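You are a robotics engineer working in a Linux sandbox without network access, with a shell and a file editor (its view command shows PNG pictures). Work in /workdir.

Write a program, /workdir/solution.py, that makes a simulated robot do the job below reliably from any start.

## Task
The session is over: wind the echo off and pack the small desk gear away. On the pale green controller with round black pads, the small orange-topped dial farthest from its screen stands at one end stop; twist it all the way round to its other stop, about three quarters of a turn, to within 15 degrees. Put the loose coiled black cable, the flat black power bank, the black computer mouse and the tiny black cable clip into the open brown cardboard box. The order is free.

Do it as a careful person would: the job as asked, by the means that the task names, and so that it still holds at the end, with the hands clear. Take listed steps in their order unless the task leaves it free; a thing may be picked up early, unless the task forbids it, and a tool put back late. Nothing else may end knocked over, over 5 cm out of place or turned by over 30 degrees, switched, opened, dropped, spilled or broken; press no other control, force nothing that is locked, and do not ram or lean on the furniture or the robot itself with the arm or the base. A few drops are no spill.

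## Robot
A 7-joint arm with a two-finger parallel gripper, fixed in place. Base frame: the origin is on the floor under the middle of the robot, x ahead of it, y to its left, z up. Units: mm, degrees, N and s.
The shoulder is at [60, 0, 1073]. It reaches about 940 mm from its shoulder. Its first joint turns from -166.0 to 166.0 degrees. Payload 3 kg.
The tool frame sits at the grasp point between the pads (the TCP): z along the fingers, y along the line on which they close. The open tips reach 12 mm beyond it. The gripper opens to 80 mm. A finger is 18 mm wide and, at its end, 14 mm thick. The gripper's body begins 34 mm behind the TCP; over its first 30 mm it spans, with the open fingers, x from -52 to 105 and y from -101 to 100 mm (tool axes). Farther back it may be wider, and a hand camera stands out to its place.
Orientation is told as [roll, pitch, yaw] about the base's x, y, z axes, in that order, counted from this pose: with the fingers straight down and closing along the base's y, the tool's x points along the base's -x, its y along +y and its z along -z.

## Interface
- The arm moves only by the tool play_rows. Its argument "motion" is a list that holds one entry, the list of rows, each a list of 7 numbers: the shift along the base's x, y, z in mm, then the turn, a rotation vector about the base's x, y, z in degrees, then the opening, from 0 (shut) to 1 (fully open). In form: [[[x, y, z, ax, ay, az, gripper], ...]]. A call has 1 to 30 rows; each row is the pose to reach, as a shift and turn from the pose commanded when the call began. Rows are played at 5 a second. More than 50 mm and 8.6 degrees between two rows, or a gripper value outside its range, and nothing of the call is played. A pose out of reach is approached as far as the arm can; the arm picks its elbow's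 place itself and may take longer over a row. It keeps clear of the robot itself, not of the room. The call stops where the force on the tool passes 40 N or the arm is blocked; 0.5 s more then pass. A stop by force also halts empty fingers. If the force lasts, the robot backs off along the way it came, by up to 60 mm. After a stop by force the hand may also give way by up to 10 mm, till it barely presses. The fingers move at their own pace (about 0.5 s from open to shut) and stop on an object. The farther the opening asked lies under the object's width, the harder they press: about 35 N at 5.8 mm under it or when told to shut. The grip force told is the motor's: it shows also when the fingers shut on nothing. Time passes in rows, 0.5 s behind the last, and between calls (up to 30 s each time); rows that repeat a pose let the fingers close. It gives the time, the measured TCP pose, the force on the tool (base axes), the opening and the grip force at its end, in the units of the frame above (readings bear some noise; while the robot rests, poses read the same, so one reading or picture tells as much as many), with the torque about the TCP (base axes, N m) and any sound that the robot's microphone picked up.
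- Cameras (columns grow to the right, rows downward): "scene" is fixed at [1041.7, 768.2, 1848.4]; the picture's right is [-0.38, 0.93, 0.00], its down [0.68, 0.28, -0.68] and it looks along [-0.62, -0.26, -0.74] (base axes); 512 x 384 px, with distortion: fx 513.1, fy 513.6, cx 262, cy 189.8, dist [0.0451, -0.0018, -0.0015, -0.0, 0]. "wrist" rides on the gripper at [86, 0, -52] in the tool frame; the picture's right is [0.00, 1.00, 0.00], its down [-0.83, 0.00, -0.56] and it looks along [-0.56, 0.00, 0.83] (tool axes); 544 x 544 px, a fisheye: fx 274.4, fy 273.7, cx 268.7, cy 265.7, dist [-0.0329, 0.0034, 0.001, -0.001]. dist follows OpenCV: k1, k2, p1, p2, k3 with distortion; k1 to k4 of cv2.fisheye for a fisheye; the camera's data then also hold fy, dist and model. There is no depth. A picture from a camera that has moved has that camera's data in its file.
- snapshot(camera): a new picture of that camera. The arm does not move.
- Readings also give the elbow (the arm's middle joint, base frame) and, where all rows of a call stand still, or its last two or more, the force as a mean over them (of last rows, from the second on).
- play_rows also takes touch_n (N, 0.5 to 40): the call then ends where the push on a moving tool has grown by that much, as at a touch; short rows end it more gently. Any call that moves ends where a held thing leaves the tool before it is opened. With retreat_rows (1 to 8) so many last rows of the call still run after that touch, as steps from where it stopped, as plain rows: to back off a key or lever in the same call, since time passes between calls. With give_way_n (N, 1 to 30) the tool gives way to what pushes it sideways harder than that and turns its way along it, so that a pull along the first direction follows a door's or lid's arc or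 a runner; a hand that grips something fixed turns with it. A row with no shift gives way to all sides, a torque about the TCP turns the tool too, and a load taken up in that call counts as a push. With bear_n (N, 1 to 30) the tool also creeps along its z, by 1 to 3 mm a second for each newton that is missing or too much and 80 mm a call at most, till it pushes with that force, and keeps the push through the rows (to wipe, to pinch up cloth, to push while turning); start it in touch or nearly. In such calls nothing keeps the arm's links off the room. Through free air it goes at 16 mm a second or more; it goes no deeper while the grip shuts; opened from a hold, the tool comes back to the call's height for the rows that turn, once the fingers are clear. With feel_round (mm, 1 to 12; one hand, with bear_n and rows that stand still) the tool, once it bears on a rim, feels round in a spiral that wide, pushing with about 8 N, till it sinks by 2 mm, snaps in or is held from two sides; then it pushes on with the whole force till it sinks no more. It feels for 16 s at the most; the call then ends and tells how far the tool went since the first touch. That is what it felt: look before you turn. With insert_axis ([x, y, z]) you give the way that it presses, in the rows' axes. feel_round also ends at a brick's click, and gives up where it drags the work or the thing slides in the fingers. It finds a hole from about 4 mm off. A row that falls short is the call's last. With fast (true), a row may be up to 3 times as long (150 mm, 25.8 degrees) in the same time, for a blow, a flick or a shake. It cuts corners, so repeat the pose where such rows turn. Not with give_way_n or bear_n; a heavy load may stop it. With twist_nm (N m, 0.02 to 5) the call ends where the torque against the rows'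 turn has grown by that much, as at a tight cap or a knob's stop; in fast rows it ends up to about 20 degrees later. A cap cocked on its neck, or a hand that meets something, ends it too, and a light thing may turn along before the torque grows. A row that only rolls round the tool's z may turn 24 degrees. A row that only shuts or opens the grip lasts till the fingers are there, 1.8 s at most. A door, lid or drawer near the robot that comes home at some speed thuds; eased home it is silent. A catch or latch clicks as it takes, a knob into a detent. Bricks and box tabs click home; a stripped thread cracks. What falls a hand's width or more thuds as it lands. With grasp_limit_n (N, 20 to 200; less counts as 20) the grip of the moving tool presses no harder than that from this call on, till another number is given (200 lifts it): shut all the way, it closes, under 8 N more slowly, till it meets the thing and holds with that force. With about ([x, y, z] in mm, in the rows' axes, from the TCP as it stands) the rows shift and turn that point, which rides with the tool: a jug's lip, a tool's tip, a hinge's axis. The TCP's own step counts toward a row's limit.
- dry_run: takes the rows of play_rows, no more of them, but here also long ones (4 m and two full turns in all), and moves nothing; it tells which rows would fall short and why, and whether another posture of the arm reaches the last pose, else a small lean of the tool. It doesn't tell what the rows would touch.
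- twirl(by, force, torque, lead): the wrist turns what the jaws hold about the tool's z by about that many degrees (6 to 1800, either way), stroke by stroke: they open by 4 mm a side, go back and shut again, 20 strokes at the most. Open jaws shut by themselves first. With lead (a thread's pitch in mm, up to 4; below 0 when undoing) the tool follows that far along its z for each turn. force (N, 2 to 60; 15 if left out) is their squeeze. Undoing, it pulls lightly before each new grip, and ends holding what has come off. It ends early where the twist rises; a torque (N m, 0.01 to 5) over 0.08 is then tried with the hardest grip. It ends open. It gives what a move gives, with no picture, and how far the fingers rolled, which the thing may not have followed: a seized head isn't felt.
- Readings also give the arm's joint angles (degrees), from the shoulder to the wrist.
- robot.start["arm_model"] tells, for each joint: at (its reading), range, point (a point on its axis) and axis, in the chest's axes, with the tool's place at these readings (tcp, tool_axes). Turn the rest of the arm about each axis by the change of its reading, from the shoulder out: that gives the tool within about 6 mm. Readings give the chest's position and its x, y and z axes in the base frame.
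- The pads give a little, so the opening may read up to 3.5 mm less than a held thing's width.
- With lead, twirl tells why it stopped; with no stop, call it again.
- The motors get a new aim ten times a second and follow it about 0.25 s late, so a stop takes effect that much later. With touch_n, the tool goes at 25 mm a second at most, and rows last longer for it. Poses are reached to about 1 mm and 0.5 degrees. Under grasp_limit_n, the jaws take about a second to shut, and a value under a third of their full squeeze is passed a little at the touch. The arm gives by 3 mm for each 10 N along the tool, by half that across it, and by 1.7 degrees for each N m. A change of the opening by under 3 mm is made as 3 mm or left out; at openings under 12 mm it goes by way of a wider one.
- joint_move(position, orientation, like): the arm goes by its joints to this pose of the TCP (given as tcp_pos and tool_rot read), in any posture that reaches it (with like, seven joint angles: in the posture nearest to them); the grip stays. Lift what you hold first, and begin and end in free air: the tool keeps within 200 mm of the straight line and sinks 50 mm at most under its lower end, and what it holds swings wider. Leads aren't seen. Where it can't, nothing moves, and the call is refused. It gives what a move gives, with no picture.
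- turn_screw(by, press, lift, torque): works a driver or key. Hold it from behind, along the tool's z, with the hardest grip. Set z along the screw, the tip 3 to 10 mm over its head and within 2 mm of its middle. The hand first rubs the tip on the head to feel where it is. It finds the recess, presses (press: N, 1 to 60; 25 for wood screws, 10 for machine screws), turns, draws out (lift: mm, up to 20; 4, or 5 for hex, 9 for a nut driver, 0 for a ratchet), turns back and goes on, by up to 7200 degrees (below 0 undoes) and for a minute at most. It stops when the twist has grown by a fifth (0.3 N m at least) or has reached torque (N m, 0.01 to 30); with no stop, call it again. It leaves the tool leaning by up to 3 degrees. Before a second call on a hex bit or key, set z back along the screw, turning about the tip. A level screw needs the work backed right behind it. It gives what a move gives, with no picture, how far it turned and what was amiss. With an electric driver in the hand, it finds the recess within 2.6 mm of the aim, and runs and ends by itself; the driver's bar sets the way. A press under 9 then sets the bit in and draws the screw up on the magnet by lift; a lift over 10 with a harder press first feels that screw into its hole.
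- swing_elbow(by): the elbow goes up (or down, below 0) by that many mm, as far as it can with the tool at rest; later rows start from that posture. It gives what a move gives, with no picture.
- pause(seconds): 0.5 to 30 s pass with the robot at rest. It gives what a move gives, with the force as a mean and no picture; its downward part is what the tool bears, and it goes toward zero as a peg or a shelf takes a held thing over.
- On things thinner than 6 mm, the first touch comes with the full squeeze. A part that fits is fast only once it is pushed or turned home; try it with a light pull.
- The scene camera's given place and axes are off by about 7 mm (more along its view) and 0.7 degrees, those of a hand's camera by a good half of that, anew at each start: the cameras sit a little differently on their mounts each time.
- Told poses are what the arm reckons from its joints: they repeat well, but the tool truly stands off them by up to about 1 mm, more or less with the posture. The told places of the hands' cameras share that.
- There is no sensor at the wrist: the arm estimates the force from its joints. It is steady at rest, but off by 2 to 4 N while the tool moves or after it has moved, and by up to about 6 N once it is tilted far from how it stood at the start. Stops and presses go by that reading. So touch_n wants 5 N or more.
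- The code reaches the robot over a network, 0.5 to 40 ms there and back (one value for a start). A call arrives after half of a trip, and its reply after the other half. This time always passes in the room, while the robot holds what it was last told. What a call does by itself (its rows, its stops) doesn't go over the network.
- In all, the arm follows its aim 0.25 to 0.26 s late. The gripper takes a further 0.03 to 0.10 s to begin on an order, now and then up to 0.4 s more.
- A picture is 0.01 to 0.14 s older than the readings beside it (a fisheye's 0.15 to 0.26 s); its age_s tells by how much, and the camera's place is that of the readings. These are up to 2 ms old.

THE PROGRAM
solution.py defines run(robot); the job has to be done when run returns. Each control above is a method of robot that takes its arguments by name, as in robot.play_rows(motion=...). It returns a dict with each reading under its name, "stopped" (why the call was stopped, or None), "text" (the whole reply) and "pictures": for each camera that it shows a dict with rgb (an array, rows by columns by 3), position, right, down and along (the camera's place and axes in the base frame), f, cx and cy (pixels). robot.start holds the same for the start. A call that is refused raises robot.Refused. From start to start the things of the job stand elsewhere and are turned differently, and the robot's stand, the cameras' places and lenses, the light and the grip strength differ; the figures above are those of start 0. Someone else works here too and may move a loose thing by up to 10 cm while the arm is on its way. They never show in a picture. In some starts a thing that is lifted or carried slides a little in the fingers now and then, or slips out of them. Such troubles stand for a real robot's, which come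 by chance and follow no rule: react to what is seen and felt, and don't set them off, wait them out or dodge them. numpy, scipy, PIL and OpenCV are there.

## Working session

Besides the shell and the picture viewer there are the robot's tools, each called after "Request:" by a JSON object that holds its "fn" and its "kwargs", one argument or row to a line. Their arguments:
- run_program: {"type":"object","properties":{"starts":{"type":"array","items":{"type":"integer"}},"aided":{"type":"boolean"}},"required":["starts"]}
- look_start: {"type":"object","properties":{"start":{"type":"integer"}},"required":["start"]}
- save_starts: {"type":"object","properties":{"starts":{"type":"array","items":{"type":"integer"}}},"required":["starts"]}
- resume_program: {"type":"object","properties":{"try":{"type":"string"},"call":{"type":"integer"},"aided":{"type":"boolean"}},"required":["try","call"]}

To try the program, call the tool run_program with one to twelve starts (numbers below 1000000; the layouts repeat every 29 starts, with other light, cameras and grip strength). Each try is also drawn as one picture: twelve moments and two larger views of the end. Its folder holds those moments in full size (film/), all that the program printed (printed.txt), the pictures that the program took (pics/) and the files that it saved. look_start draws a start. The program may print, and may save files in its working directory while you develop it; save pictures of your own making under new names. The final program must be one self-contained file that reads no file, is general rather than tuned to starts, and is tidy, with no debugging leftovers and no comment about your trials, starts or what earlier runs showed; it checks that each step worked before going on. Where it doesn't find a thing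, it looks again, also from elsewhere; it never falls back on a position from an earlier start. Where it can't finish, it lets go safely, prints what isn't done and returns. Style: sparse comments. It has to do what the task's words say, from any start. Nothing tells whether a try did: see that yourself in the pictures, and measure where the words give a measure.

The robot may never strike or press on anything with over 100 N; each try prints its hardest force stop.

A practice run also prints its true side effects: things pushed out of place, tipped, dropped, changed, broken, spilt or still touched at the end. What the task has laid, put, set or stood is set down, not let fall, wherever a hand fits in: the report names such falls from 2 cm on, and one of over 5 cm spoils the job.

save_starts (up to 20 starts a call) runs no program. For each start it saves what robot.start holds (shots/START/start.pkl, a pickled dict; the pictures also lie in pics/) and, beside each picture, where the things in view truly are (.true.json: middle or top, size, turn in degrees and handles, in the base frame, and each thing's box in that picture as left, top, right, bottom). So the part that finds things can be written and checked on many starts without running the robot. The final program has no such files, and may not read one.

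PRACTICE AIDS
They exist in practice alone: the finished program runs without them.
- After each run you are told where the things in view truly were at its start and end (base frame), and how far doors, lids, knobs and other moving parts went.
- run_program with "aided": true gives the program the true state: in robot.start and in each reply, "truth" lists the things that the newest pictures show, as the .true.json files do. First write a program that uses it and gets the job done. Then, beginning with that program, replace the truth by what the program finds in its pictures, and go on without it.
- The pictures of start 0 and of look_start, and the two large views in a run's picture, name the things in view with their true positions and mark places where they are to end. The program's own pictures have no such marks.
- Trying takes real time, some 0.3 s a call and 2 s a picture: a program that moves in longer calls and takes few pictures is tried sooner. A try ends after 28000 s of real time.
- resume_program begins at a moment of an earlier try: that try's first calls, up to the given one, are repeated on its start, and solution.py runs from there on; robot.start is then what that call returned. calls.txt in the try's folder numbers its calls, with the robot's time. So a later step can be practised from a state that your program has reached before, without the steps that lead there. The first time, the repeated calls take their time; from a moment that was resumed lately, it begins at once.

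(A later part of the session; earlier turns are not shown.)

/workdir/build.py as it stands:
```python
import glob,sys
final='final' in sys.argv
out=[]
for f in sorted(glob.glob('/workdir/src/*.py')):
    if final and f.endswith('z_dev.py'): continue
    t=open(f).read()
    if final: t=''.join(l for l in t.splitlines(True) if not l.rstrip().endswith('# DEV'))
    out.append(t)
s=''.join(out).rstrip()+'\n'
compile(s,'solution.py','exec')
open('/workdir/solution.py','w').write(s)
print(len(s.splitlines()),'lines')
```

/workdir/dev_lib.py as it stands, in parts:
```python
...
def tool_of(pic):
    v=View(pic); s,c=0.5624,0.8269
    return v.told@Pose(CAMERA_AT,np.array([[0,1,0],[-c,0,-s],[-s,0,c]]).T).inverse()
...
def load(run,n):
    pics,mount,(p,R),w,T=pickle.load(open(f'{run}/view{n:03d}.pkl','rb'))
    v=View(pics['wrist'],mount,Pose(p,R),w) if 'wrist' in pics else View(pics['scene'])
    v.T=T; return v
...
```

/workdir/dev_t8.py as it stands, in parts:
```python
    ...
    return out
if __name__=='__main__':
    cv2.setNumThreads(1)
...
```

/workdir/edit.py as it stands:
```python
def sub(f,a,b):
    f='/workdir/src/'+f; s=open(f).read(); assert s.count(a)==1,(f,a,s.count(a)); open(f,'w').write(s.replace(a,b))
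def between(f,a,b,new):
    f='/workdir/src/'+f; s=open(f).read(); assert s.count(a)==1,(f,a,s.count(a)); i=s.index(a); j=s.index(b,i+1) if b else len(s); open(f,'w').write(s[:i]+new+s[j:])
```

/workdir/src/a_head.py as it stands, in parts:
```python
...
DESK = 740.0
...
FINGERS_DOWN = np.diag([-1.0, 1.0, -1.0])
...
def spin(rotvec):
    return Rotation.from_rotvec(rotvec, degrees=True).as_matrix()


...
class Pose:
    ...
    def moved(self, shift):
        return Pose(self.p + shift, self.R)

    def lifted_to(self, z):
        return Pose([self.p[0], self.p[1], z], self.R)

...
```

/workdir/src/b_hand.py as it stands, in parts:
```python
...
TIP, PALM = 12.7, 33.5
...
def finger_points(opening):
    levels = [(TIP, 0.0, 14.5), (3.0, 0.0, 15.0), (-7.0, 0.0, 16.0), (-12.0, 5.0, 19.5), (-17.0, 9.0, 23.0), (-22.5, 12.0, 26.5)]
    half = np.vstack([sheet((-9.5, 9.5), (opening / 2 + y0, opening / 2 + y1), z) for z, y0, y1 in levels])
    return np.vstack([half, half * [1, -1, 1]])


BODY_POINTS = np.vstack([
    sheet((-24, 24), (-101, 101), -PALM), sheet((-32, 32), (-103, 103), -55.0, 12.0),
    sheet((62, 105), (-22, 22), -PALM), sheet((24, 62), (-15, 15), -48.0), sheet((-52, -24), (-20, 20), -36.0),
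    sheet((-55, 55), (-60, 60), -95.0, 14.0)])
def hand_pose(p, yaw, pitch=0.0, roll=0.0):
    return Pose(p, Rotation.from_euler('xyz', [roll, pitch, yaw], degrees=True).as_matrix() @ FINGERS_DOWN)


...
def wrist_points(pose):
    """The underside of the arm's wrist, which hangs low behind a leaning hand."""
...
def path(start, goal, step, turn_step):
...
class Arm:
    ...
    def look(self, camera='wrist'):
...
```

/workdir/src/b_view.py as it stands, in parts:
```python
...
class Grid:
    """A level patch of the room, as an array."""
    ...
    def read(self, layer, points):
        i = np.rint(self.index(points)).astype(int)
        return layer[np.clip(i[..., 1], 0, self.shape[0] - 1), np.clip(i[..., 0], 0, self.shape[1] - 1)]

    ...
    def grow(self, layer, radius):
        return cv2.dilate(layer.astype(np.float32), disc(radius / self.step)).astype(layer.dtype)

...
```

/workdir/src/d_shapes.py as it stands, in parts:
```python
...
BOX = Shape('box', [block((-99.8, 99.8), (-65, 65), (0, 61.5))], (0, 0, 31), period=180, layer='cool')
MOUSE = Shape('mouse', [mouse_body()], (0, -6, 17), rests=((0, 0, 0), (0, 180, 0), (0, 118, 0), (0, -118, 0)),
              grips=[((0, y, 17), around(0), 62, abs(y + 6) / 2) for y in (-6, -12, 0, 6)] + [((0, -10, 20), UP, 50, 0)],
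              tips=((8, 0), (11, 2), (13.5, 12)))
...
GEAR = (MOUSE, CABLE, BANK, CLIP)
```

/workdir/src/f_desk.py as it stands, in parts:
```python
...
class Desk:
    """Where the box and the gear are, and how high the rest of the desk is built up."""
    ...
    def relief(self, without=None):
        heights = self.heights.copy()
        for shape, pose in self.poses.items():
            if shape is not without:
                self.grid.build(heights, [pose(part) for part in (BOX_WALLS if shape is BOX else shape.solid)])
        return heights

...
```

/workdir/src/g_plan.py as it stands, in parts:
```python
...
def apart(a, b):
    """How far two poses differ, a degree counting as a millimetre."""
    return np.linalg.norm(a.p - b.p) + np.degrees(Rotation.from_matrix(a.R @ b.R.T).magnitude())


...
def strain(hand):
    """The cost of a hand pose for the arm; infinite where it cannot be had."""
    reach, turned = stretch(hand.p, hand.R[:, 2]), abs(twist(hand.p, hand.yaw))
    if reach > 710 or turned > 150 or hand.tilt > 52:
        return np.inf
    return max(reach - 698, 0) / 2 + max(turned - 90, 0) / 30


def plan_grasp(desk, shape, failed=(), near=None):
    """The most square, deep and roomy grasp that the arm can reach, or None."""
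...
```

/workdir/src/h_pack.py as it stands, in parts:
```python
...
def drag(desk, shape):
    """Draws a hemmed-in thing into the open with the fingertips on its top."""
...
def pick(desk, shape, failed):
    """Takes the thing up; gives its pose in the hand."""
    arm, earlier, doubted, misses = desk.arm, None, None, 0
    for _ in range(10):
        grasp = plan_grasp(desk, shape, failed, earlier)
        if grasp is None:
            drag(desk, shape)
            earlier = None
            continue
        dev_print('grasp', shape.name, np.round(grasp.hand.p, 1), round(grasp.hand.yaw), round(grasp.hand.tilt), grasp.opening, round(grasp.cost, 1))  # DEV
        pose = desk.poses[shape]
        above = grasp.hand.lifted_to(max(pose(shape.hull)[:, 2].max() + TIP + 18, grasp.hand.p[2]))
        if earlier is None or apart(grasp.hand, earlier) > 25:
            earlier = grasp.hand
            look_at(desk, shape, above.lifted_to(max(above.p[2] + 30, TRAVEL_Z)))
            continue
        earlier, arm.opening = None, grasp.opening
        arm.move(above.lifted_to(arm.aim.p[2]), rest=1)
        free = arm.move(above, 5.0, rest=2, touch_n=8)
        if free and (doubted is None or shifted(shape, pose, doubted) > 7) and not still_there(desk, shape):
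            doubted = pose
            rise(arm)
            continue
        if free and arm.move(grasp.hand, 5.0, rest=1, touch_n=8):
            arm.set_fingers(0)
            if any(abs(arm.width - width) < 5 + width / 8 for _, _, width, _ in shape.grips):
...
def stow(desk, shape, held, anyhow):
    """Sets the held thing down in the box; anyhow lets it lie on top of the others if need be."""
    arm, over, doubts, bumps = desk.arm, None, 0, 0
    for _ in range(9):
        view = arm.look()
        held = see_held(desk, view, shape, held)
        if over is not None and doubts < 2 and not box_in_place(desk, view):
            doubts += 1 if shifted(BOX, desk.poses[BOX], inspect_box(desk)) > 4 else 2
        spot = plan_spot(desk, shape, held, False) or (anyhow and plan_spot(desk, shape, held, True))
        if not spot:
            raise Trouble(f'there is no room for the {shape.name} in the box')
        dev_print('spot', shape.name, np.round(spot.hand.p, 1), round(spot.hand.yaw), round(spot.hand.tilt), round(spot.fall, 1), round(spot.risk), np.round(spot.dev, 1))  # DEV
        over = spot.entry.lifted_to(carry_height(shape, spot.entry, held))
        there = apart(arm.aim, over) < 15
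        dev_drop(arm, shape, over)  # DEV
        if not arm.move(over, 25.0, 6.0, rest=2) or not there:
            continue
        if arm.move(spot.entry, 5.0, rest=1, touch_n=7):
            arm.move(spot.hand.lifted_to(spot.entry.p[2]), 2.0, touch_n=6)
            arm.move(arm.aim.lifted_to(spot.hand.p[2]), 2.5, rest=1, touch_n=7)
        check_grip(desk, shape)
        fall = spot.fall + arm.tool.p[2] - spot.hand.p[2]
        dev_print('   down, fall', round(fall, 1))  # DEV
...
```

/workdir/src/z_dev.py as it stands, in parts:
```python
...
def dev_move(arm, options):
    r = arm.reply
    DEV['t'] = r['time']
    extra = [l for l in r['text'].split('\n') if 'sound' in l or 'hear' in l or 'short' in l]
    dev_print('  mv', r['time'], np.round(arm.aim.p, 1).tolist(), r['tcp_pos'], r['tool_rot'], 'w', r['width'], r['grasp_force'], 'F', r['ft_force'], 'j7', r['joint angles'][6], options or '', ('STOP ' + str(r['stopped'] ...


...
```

```bash
cd /workdir && cat > replay.py <<'EOF'
"""replay.py run [last pic] [slip pics...]: feeds a try's recorded pictures to the dev build"""
import sys,os,glob,json
from dev_lib import *
import dev_lib
run=os.path.abspath(sys.argv[1]); last=int(sys.argv[2]); slips=[int(a) for a in sys.argv[3:]]
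files=sorted(glob.glob(run+'/pics/*_wrist.png'))
def pic(f):
    j=json.load(open(f[:-3]+'json')); j['rgb']=cv2.imread(f)[...,::-1].copy(); return j
class Done(Exception): pass
class Fake:
    class Refused(Exception): pass
    def __init__(s):
        s.k=0; p=pic(files[0]); s.tool=tool_of(p); s.width=80.; s.hold=14.
        s.start=s.reply({'wrist':p,'scene':pic(files[0].replace('wrist','scene'))})
    def reply(s,pics={}):
        r,p,y=Rotation.from_matrix(s.tool.R@FINGERS_DOWN.T).as_euler('xyz',degrees=True)
        return dict(tool_rot=[r,p,y],tcp_pos=s.tool.p.tolist(),width=s.width,stopped=None,ft_force=[0,0,0],pictures=pics,time=0,text='',grasp_force=0,**{'joint angles':[0]*7})
    def play_rows(s,motion,**o):
        r=np.array(motion[0][-1]); s.tool=Pose(s.tool.p+r[:3],spin(r[3:6])@s.tool.R)
        f=sys._getframe(); sh=None
        while f:
            if f.f_code.co_name=='pick': sh=f.f_locals['shape']
            f=f.f_back
        if r[6]>0: s.width=r[6]*80; s.shut=False
        elif not s.shut: s.width=sh.grips[0][2] if sh else 14.; s.shut=True
        n=int(os.path.basename(files[s.k+1])[:3])
        if n in slips and s.shut and s.tool.p[2]>DESK+60: s.width=0.
        return s.reply()
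    def snapshot(s,camera):
        s.k+=1; n=int(os.path.basename(files[s.k])[:3])
        if n>last: raise Done
        p=pic(files[s.k]); t=tool_of(p); print('PIC',n,'off',round(apart(t,s.tool),1)); return s.reply({'wrist':p})
dev_lib.dev_move=lambda *a:None; dev_lib.dev_look=lambda *a:None; dev_lib.withdraw=lambda *a:None
KEEP={}
_pg=dev_lib.plan_grasp
def pg(desk,*a):
    KEEP['desk']=desk; KEEP.setdefault('poses',[]).append(dict(desk.poses)); return _pg(desk,*a)
dev_lib.plan_grasp=pg
if __name__=='__main__':
    try: dev_lib.run(Fake())
    except Done: pass
    d=KEEP['desk']; pickle.dump((d.grid.origin,d.heights,d.top,(d.controller.p,d.controller.R),[{k.name:(v.p,v.R) for k,v in P.items()} for P in KEEP['poses']]),open('/tmp/replay.pkl','wb'))
EOF
python replay.py runs/018_start119 96 66 2>&1 | cut -c1-150 | tail -50
```

```text
PIC 47 off 1.3
PIC 51 off 1.2
search mouse at [457.2, 509.5, 761.5] yaw 36.2 tilt 0.0 score 0.84 seen 2.94
search power bank at [626.2, 369.0, 753.0] yaw -203.5 tilt 0.0 score 0.91 seen 3.00
search cable at [648.4, 213.1, 747.0] yaw -10.6 tilt 0.0 score 0.81 seen 2.76
search cable clip at [724.7, 427.3, 751.5] yaw -93.0 tilt 0.0 score 0.94 seen 3.00
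grasp mouse [464.2 499.8 760.7] -54 0 80 5.0
PIC 54 off 1.0
follow box at [473.5, 306.4, 771.0] yaw -264.8 tilt 0.0 score 0.61 seen 0.47
search box None
follow mouse at [456.6, 508.3, 761.5] yaw 33.7 tilt 0.0 score 0.90 seen 1.00
grasp mouse [459.6 503.8 760.6] -236 6 80 11.0
PIC 58 off 0.8
follow mouse at [456.6, 508.7, 761.5] yaw 35.9 tilt 0.0 score 0.89 seen 1.00
grasp mouse [459.8 504.3 760.6] -234 6 80 6.5
PIC 61 off 0.8
still mouse at [456.0, 508.4, 761.5] yaw 37.0 tilt 0.0 score 0.76 seen 1.00
PIC 66 off 14.3
TROUBLE the mouse slipped out of the fingers
PIC 69 off 1.2
follow box at [474.8, 308.0, 771.0] yaw -264.3 tilt 0.0 score 0.55 seen 0.95
search box at [474.8, 308.0, 771.0] yaw -264.3 tilt 0.0 score 0.55 seen 0.96
follow power bank at [625.7, 367.8, 753.0] yaw -203.1 tilt 0.0 score 0.75 seen 1.00
PIC 72 off 2.0
PIC 75 off 1.8
PIC 77 off 1.4
PIC 79 off 1.1
search mouse at [473.4, 490.4, 761.5] yaw 33.5 tilt 0.0 score 0.85 seen 4.00
grasp mouse [476.4 485.9 763.6] -237 6 80 8.0
PIC 82 off 1.5
follow mouse at [473.4, 490.9, 761.5] yaw 35.4 tilt 0.0 score 0.85 seen 1.00
grasp mouse [473.4 490.9 760.7] -55 0 80 10.0
PIC 85 off 1.6
follow box at [473.3, 307.0, 771.0] yaw -264.9 tilt 0.0 score 0.59 seen 0.56
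search box None
follow mouse at [473.5, 490.7, 761.5] yaw 33.2 tilt 0.0 score 0.90 seen 1.00
follow power bank at [625.7, 369.3, 753.0] yaw -203.4 tilt 0.0 score 0.98 seen 0.71
grasp mouse [476.4 486.2 763.6] -237 6 80 13.0
PIC 89 off 1.3
follow mouse at [473.6, 490.7, 761.5] yaw 35.2 tilt 0.0 score 0.86 seen 1.00
grasp mouse [473.6 490.7 760.7] -55 0 80 10.0
PIC 92 off 0.8
follow box at [473.6, 306.5, 771.0] yaw -264.9 tilt 0.0 score 0.59 seen 0.55
search box None
follow mouse at [473.6, 490.2, 761.5] yaw 33.4 tilt 0.0 score 0.89 seen 1.00
follow power bank at [625.9, 368.8, 753.0] yaw -203.4 tilt 0.0 score 0.98 seen 0.70
grasp mouse [476.6 485.7 763.6] -237 6 80 13.0
PIC 96 off 0.9
follow mouse at [473.4, 490.9, 761.5] yaw 35.4 tilt 0.0 score 0.89 seen 1.00
grasp mouse [473.4 490.9 760.7] -55 0 80 10.0
```

```bash
cd /workdir && python - <<'EOF'
import glob,collections
C=collections.Counter();G=collections.Counter()
for r in sorted(glob.glob('runs/01[3-9]*/dev.txt')):
    n=g=0
    for l in open(r):
        if l.startswith('spot'): 
            if g: G[g]+=1; g=0
            n+=1
        if l.startswith('grasp'): g+=1
        if 'down, fall' in l:
            C[n]+=1
            if n>3: print(r,n)
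            n=0
        if l.startswith('TROUBLE'): n=g=0
print(C,G)
EOF
python - <<'EOF'
import os; os.chdir('/workdir')
import sys; sys.path.insert(0,'.')
from dev_lib import *
o,h,top,c,P=pickle.load(open('/tmp/replay.pkl','rb'))
d=Desk(None,Pose(*c)); d.grid=Grid(o+600,600.,2.); d.heights=h; d.top=top
S={s.name:s for s in (BOX,)+GEAR}; d.poses={S[k]:Pose(*v) for k,v in P[-1].items()}
r=d.relief(); im=np.clip((r-DESK)*3,0,255).astype('u1'); im=cv2.applyColorMap(im,cv2.COLORMAP_JET); im[~top]//=2
cv2.imwrite('/tmp/relief.png',cv2.resize(im[::-1],None,fx=1.5,fy=1.5,interpolation=cv2.INTER_NEAREST))
for pp in P[-2:]:
    d.poses={S[k]:Pose(*v) for k,v in pp.items()}
    tight,roomy=d.grid.grow(d.relief(),2.5),d.grid.grow(d.relief(without=MOUSE),9.)
    m=d.poses[MOUSE]
    for flip in (-90,90):
        for pitch in (0,6,-6):
          for tip in (8,11):
            hand=hand_pose(m((0,-6,17)),m.yaw+flip,pitch); hand=hand.moved(-6*hand.R[:,2]).lifted_to(DESK+tip-TIP*hand.R[2,2])
            pts=[hand(finger_points(80)),hand(BODY_POINTS),wrist_points(hand)]
            print(round(m.yaw,1),flip,pitch,tip,[[round(float((p[:,2]-d.grid.read(L,p)).min()),1) for p in pts] for L in (tight,roomy)],strain(hand))
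EOF
```

```text
runs/014_start18/dev.txt 5
runs/015_start20/dev.txt 5
Counter({2: 69, 3: 9, 5: 2}) Counter({2: 98, 5: 9, 3: 1})
33.4 -90 0 8 [[8.0, 10.9, 52.5], [8.0, -7.8, 95.7]] inf
33.4 -90 0 11 [[11.0, 13.9, 55.5], [11.0, -4.8, 98.7]] inf
33.4 -90 6 8 [[7.0, 10.0, 52.2], [7.0, -10.6, 73.0]] inf
33.4 -90 6 11 [[10.0, 13.0, 55.2], [10.0, -7.6, 76.0]] inf
33.4 -90 -6 8 [[7.0, 11.5, 53.2], [7.0, 16.7, 94.9]] inf
33.4 -90 -6 11 [[10.0, 14.5, 56.2], [10.0, 19.7, 97.9]] inf
33.4 90 0 8 [[8.0, -7.8, 52.5], [8.0, -7.8, 95.7]] 0.0
33.4 90 0 11 [[11.0, -4.8, 55.5], [11.0, -4.8, 98.7]] 0.0
33.4 90 6 8 [[7.0, 0.4, 53.2], [7.0, -0.3, 94.9]] 0.0
33.4 90 6 11 [[10.0, 3.4, 56.2], [10.0, 2.7, 97.9]] 0.0
33.4 90 -6 8 [[7.0, -19.0, 52.2], [7.0, -19.0, 73.0]] 0.0
33.4 90 -6 11 [[10.0, -16.0, 55.2], [10.0, -16.0, 76.0]] 0.0
35.4 -90 0 8 [[8.0, 10.7, 52.6], [8.0, -7.8, 95.7]] 1.9666870957867806
35.4 -90 0 11 [[11.0, 13.7, 55.6], [11.0, -4.8, 98.7]] 1.9666870957867806
35.4 -90 6 8 [[7.0, -10.6, 52.1], [7.0, -10.6, 73.0]] 1.9648716474204984
35.4 -90 6 11 [[10.0, -7.6, 55.1], [10.0, -7.6, 76.0]] 1.9648716474204984
35.4 -90 -6 8 [[7.0, 11.4, 53.3], [7.0, -5.5, 94.9]] 1.968501683988949
35.4 -90 -6 11 [[10.0, 14.4, 56.3], [10.0, -2.5, 97.9]] 1.968501683988949
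35.4 90 0 8 [[8.0, -7.8, 52.6], [8.0, -7.8, 95.7]] 0.0
35.4 90 0 11 [[11.0, -4.8, 55.6], [11.0, -4.8, 98.7]] 0.0
35.4 90 6 8 [[7.0, 0.4, 53.3], [7.0, -5.5, 94.9]] 0.0
35.4 90 6 11 [[10.0, 3.4, 56.3], [10.0, -2.5, 97.9]] 0.0
35.4 90 -6 8 [[7.0, -19.0, 52.1], [7.0, -19.0, 73.0]] 0.0
35.4 90 -6 11 [[10.0, -16.0, 55.1], [10.0, -16.0, 76.0]] 0.0
```

View /tmp/relief.png

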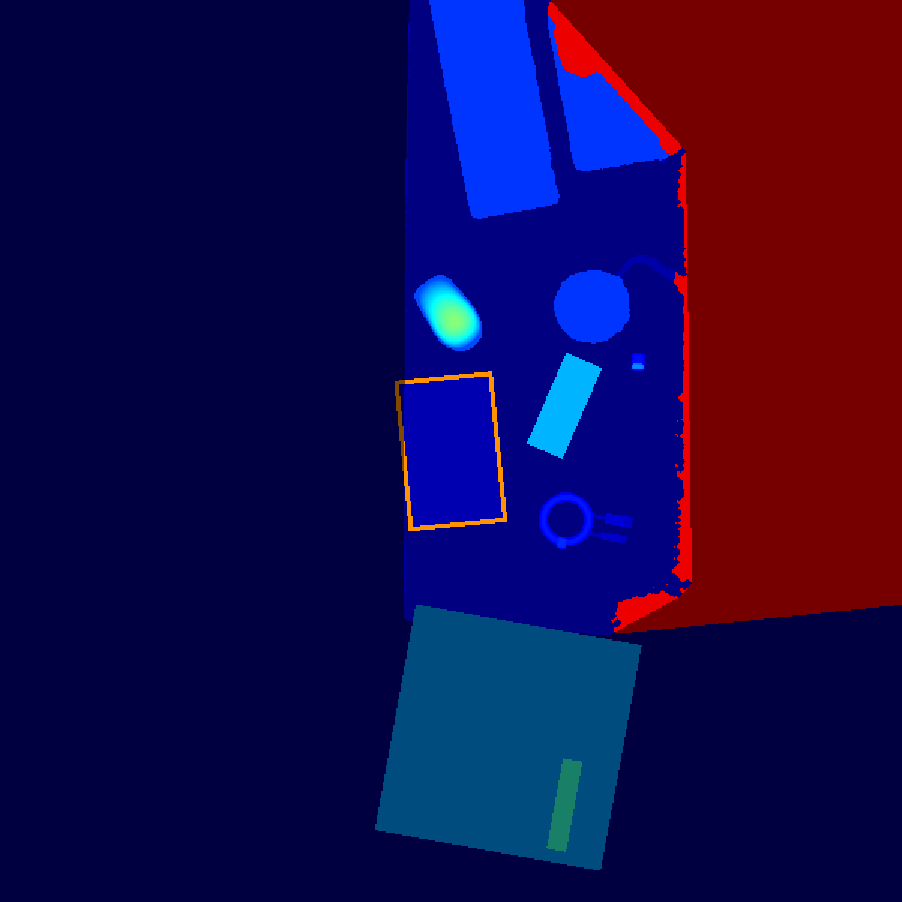

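```bash
cd /workdir && cat > e.py <<'EOF'
from edit import *
sub('h_pack.py',"""    arm, earlier, doubted, misses = desk.arm, None, None, 0
    for _ in range(10):
        grasp = plan_grasp(desk, shape, failed, earlier)
        if grasp is None:
            drag(desk, shape)
            earlier = None
            continue
""","""    arm, viewed, doubted, misses = desk.arm, [], None, 0
    for _ in range(12):
        grasp = plan_grasp(desk, shape, failed, viewed[-1] if viewed else None)
        if grasp is None:
            drag(desk, shape)
            viewed = []
            continue
""")
sub('h_pack.py',"""        if earlier is None or apart(grasp.hand, earlier) > 25:
            earlier = grasp.hand
""","""        if len(viewed) < 4 and all(apart(grasp.hand, other) > 25 for other in viewed):
            viewed.append(grasp.hand)
""")
sub('h_pack.py',"        earlier, arm.opening = None, grasp.opening\n","        viewed, arm.opening = [], grasp.opening\n")
sub('h_pack.py',"""    for _ in range(9):
        view = arm.look()""","""    for attempt in range(9):
        view = arm.look()""")
sub('h_pack.py',"there = apart(arm.aim, over) < 15\n","there = apart(arm.aim, over) < 15 or attempt > 4\n")
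EOF
python e.py && python build.py && python replay.py runs/018_start119 89 66 2>&1 | cut -c1-150 | tail -12; sed -n '/^def pick/,/^def carry_height/p' src/h_pack.py
```

```text
1595 lines
grasp mouse [476.4 485.9 763.6] -237 6 80 8.0
PIC 82 off 1.5
follow mouse at [473.4, 490.9, 761.5] yaw 35.4 tilt 0.0 score 0.85 seen 1.00
grasp mouse [473.4 490.9 760.7] -55 0 80 10.0
PIC 85 off 1.6
follow box at [473.3, 307.0, 771.0] yaw -264.9 tilt 0.0 score 0.59 seen 0.56
search box None
follow mouse at [473.5, 490.7, 761.5] yaw 33.2 tilt 0.0 score 0.90 seen 1.00
follow power bank at [625.7, 369.3, 753.0] yaw -203.4 tilt 0.0 score 0.98 seen 0.71
grasp mouse [476.4 486.2 763.6] -237 6 80 13.0
PIC 89 off 50.1
still mouse at [473.6, 490.9, 761.5] yaw 35.1 tilt 0.0 score 0.86 seen 0.80
def pick(desk, shape, failed):
    """Takes the thing up; gives its pose in the hand."""
    arm, viewed, doubted, misses = desk.arm, [], None, 0
    for _ in range(12):
        grasp = plan_grasp(desk, shape, failed, viewed[-1] if viewed else None)
        if grasp is None:
            drag(desk, shape)
            viewed = []
            continue
        dev_print('grasp', shape.name, np.round(grasp.hand.p, 1), round(grasp.hand.yaw), round(grasp.hand.tilt), grasp.opening, round(grasp.cost, 1))  # DEV
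        pose = desk.poses[shape]
        above = grasp.hand.lifted_to(max(pose(shape.hull)[:, 2].max() + TIP + 18, grasp.hand.p[2]))
        if len(viewed) < 4 and all(apart(grasp.hand, other) > 25 for other in viewed):
            viewed.append(grasp.hand)
            look_at(desk, shape, above.lifted_to(max(above.p[2] + 30, TRAVEL_Z)))
            continue
        viewed, arm.opening = [], grasp.opening
        arm.move(above.lifted_to(arm.aim.p[2]), rest=1)
        free = arm.move(above, 5.0, rest=2, touch_n=8)
        if free and (doubted is None or shifted(shape, pose, doubted) > 7) and not still_there(desk, shape):
            doubted = pose
            rise(arm)
            continue
        if free and arm.move(grasp.hand, 5.0, rest=1, touch_n=8):
            arm.set_fingers(0)
            if any(abs(arm.width - width) < 5 + width / 8 for _, _, width, _ in shape.grips):
                held = arm.tool.inverse() @ pose
                arm.move(arm.aim.lifted_to(carry_height(shape, arm.aim, held)), 12.0, rest=2)
                return held
            arm.aim = arm.tool
            arm.set_fingers(grasp.opening)
        failed.append(grasp.hand)
        rise(arm)
        misses += 1
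        if misses == 2:
            break
    raise Trouble(f'the {shape.name} could not be grasped')


def carry_height(shape, hand, held):
```

```bash
cd /workdir && python build.py final && python unused.py && cp solution.py final_v2.py && cat > chk.py <<'EOF'
import sys,glob,os
for r in sorted(sum((glob.glob(a) for a in sys.argv[1:]),[])):
    c=open(r+'/calls.txt').read().split('\n'); print(r,len(c),open(r+'/printed.txt').read().strip()[:200])
EOF
```

```text
1510 lines
unused attr cool 254
max line 142
```

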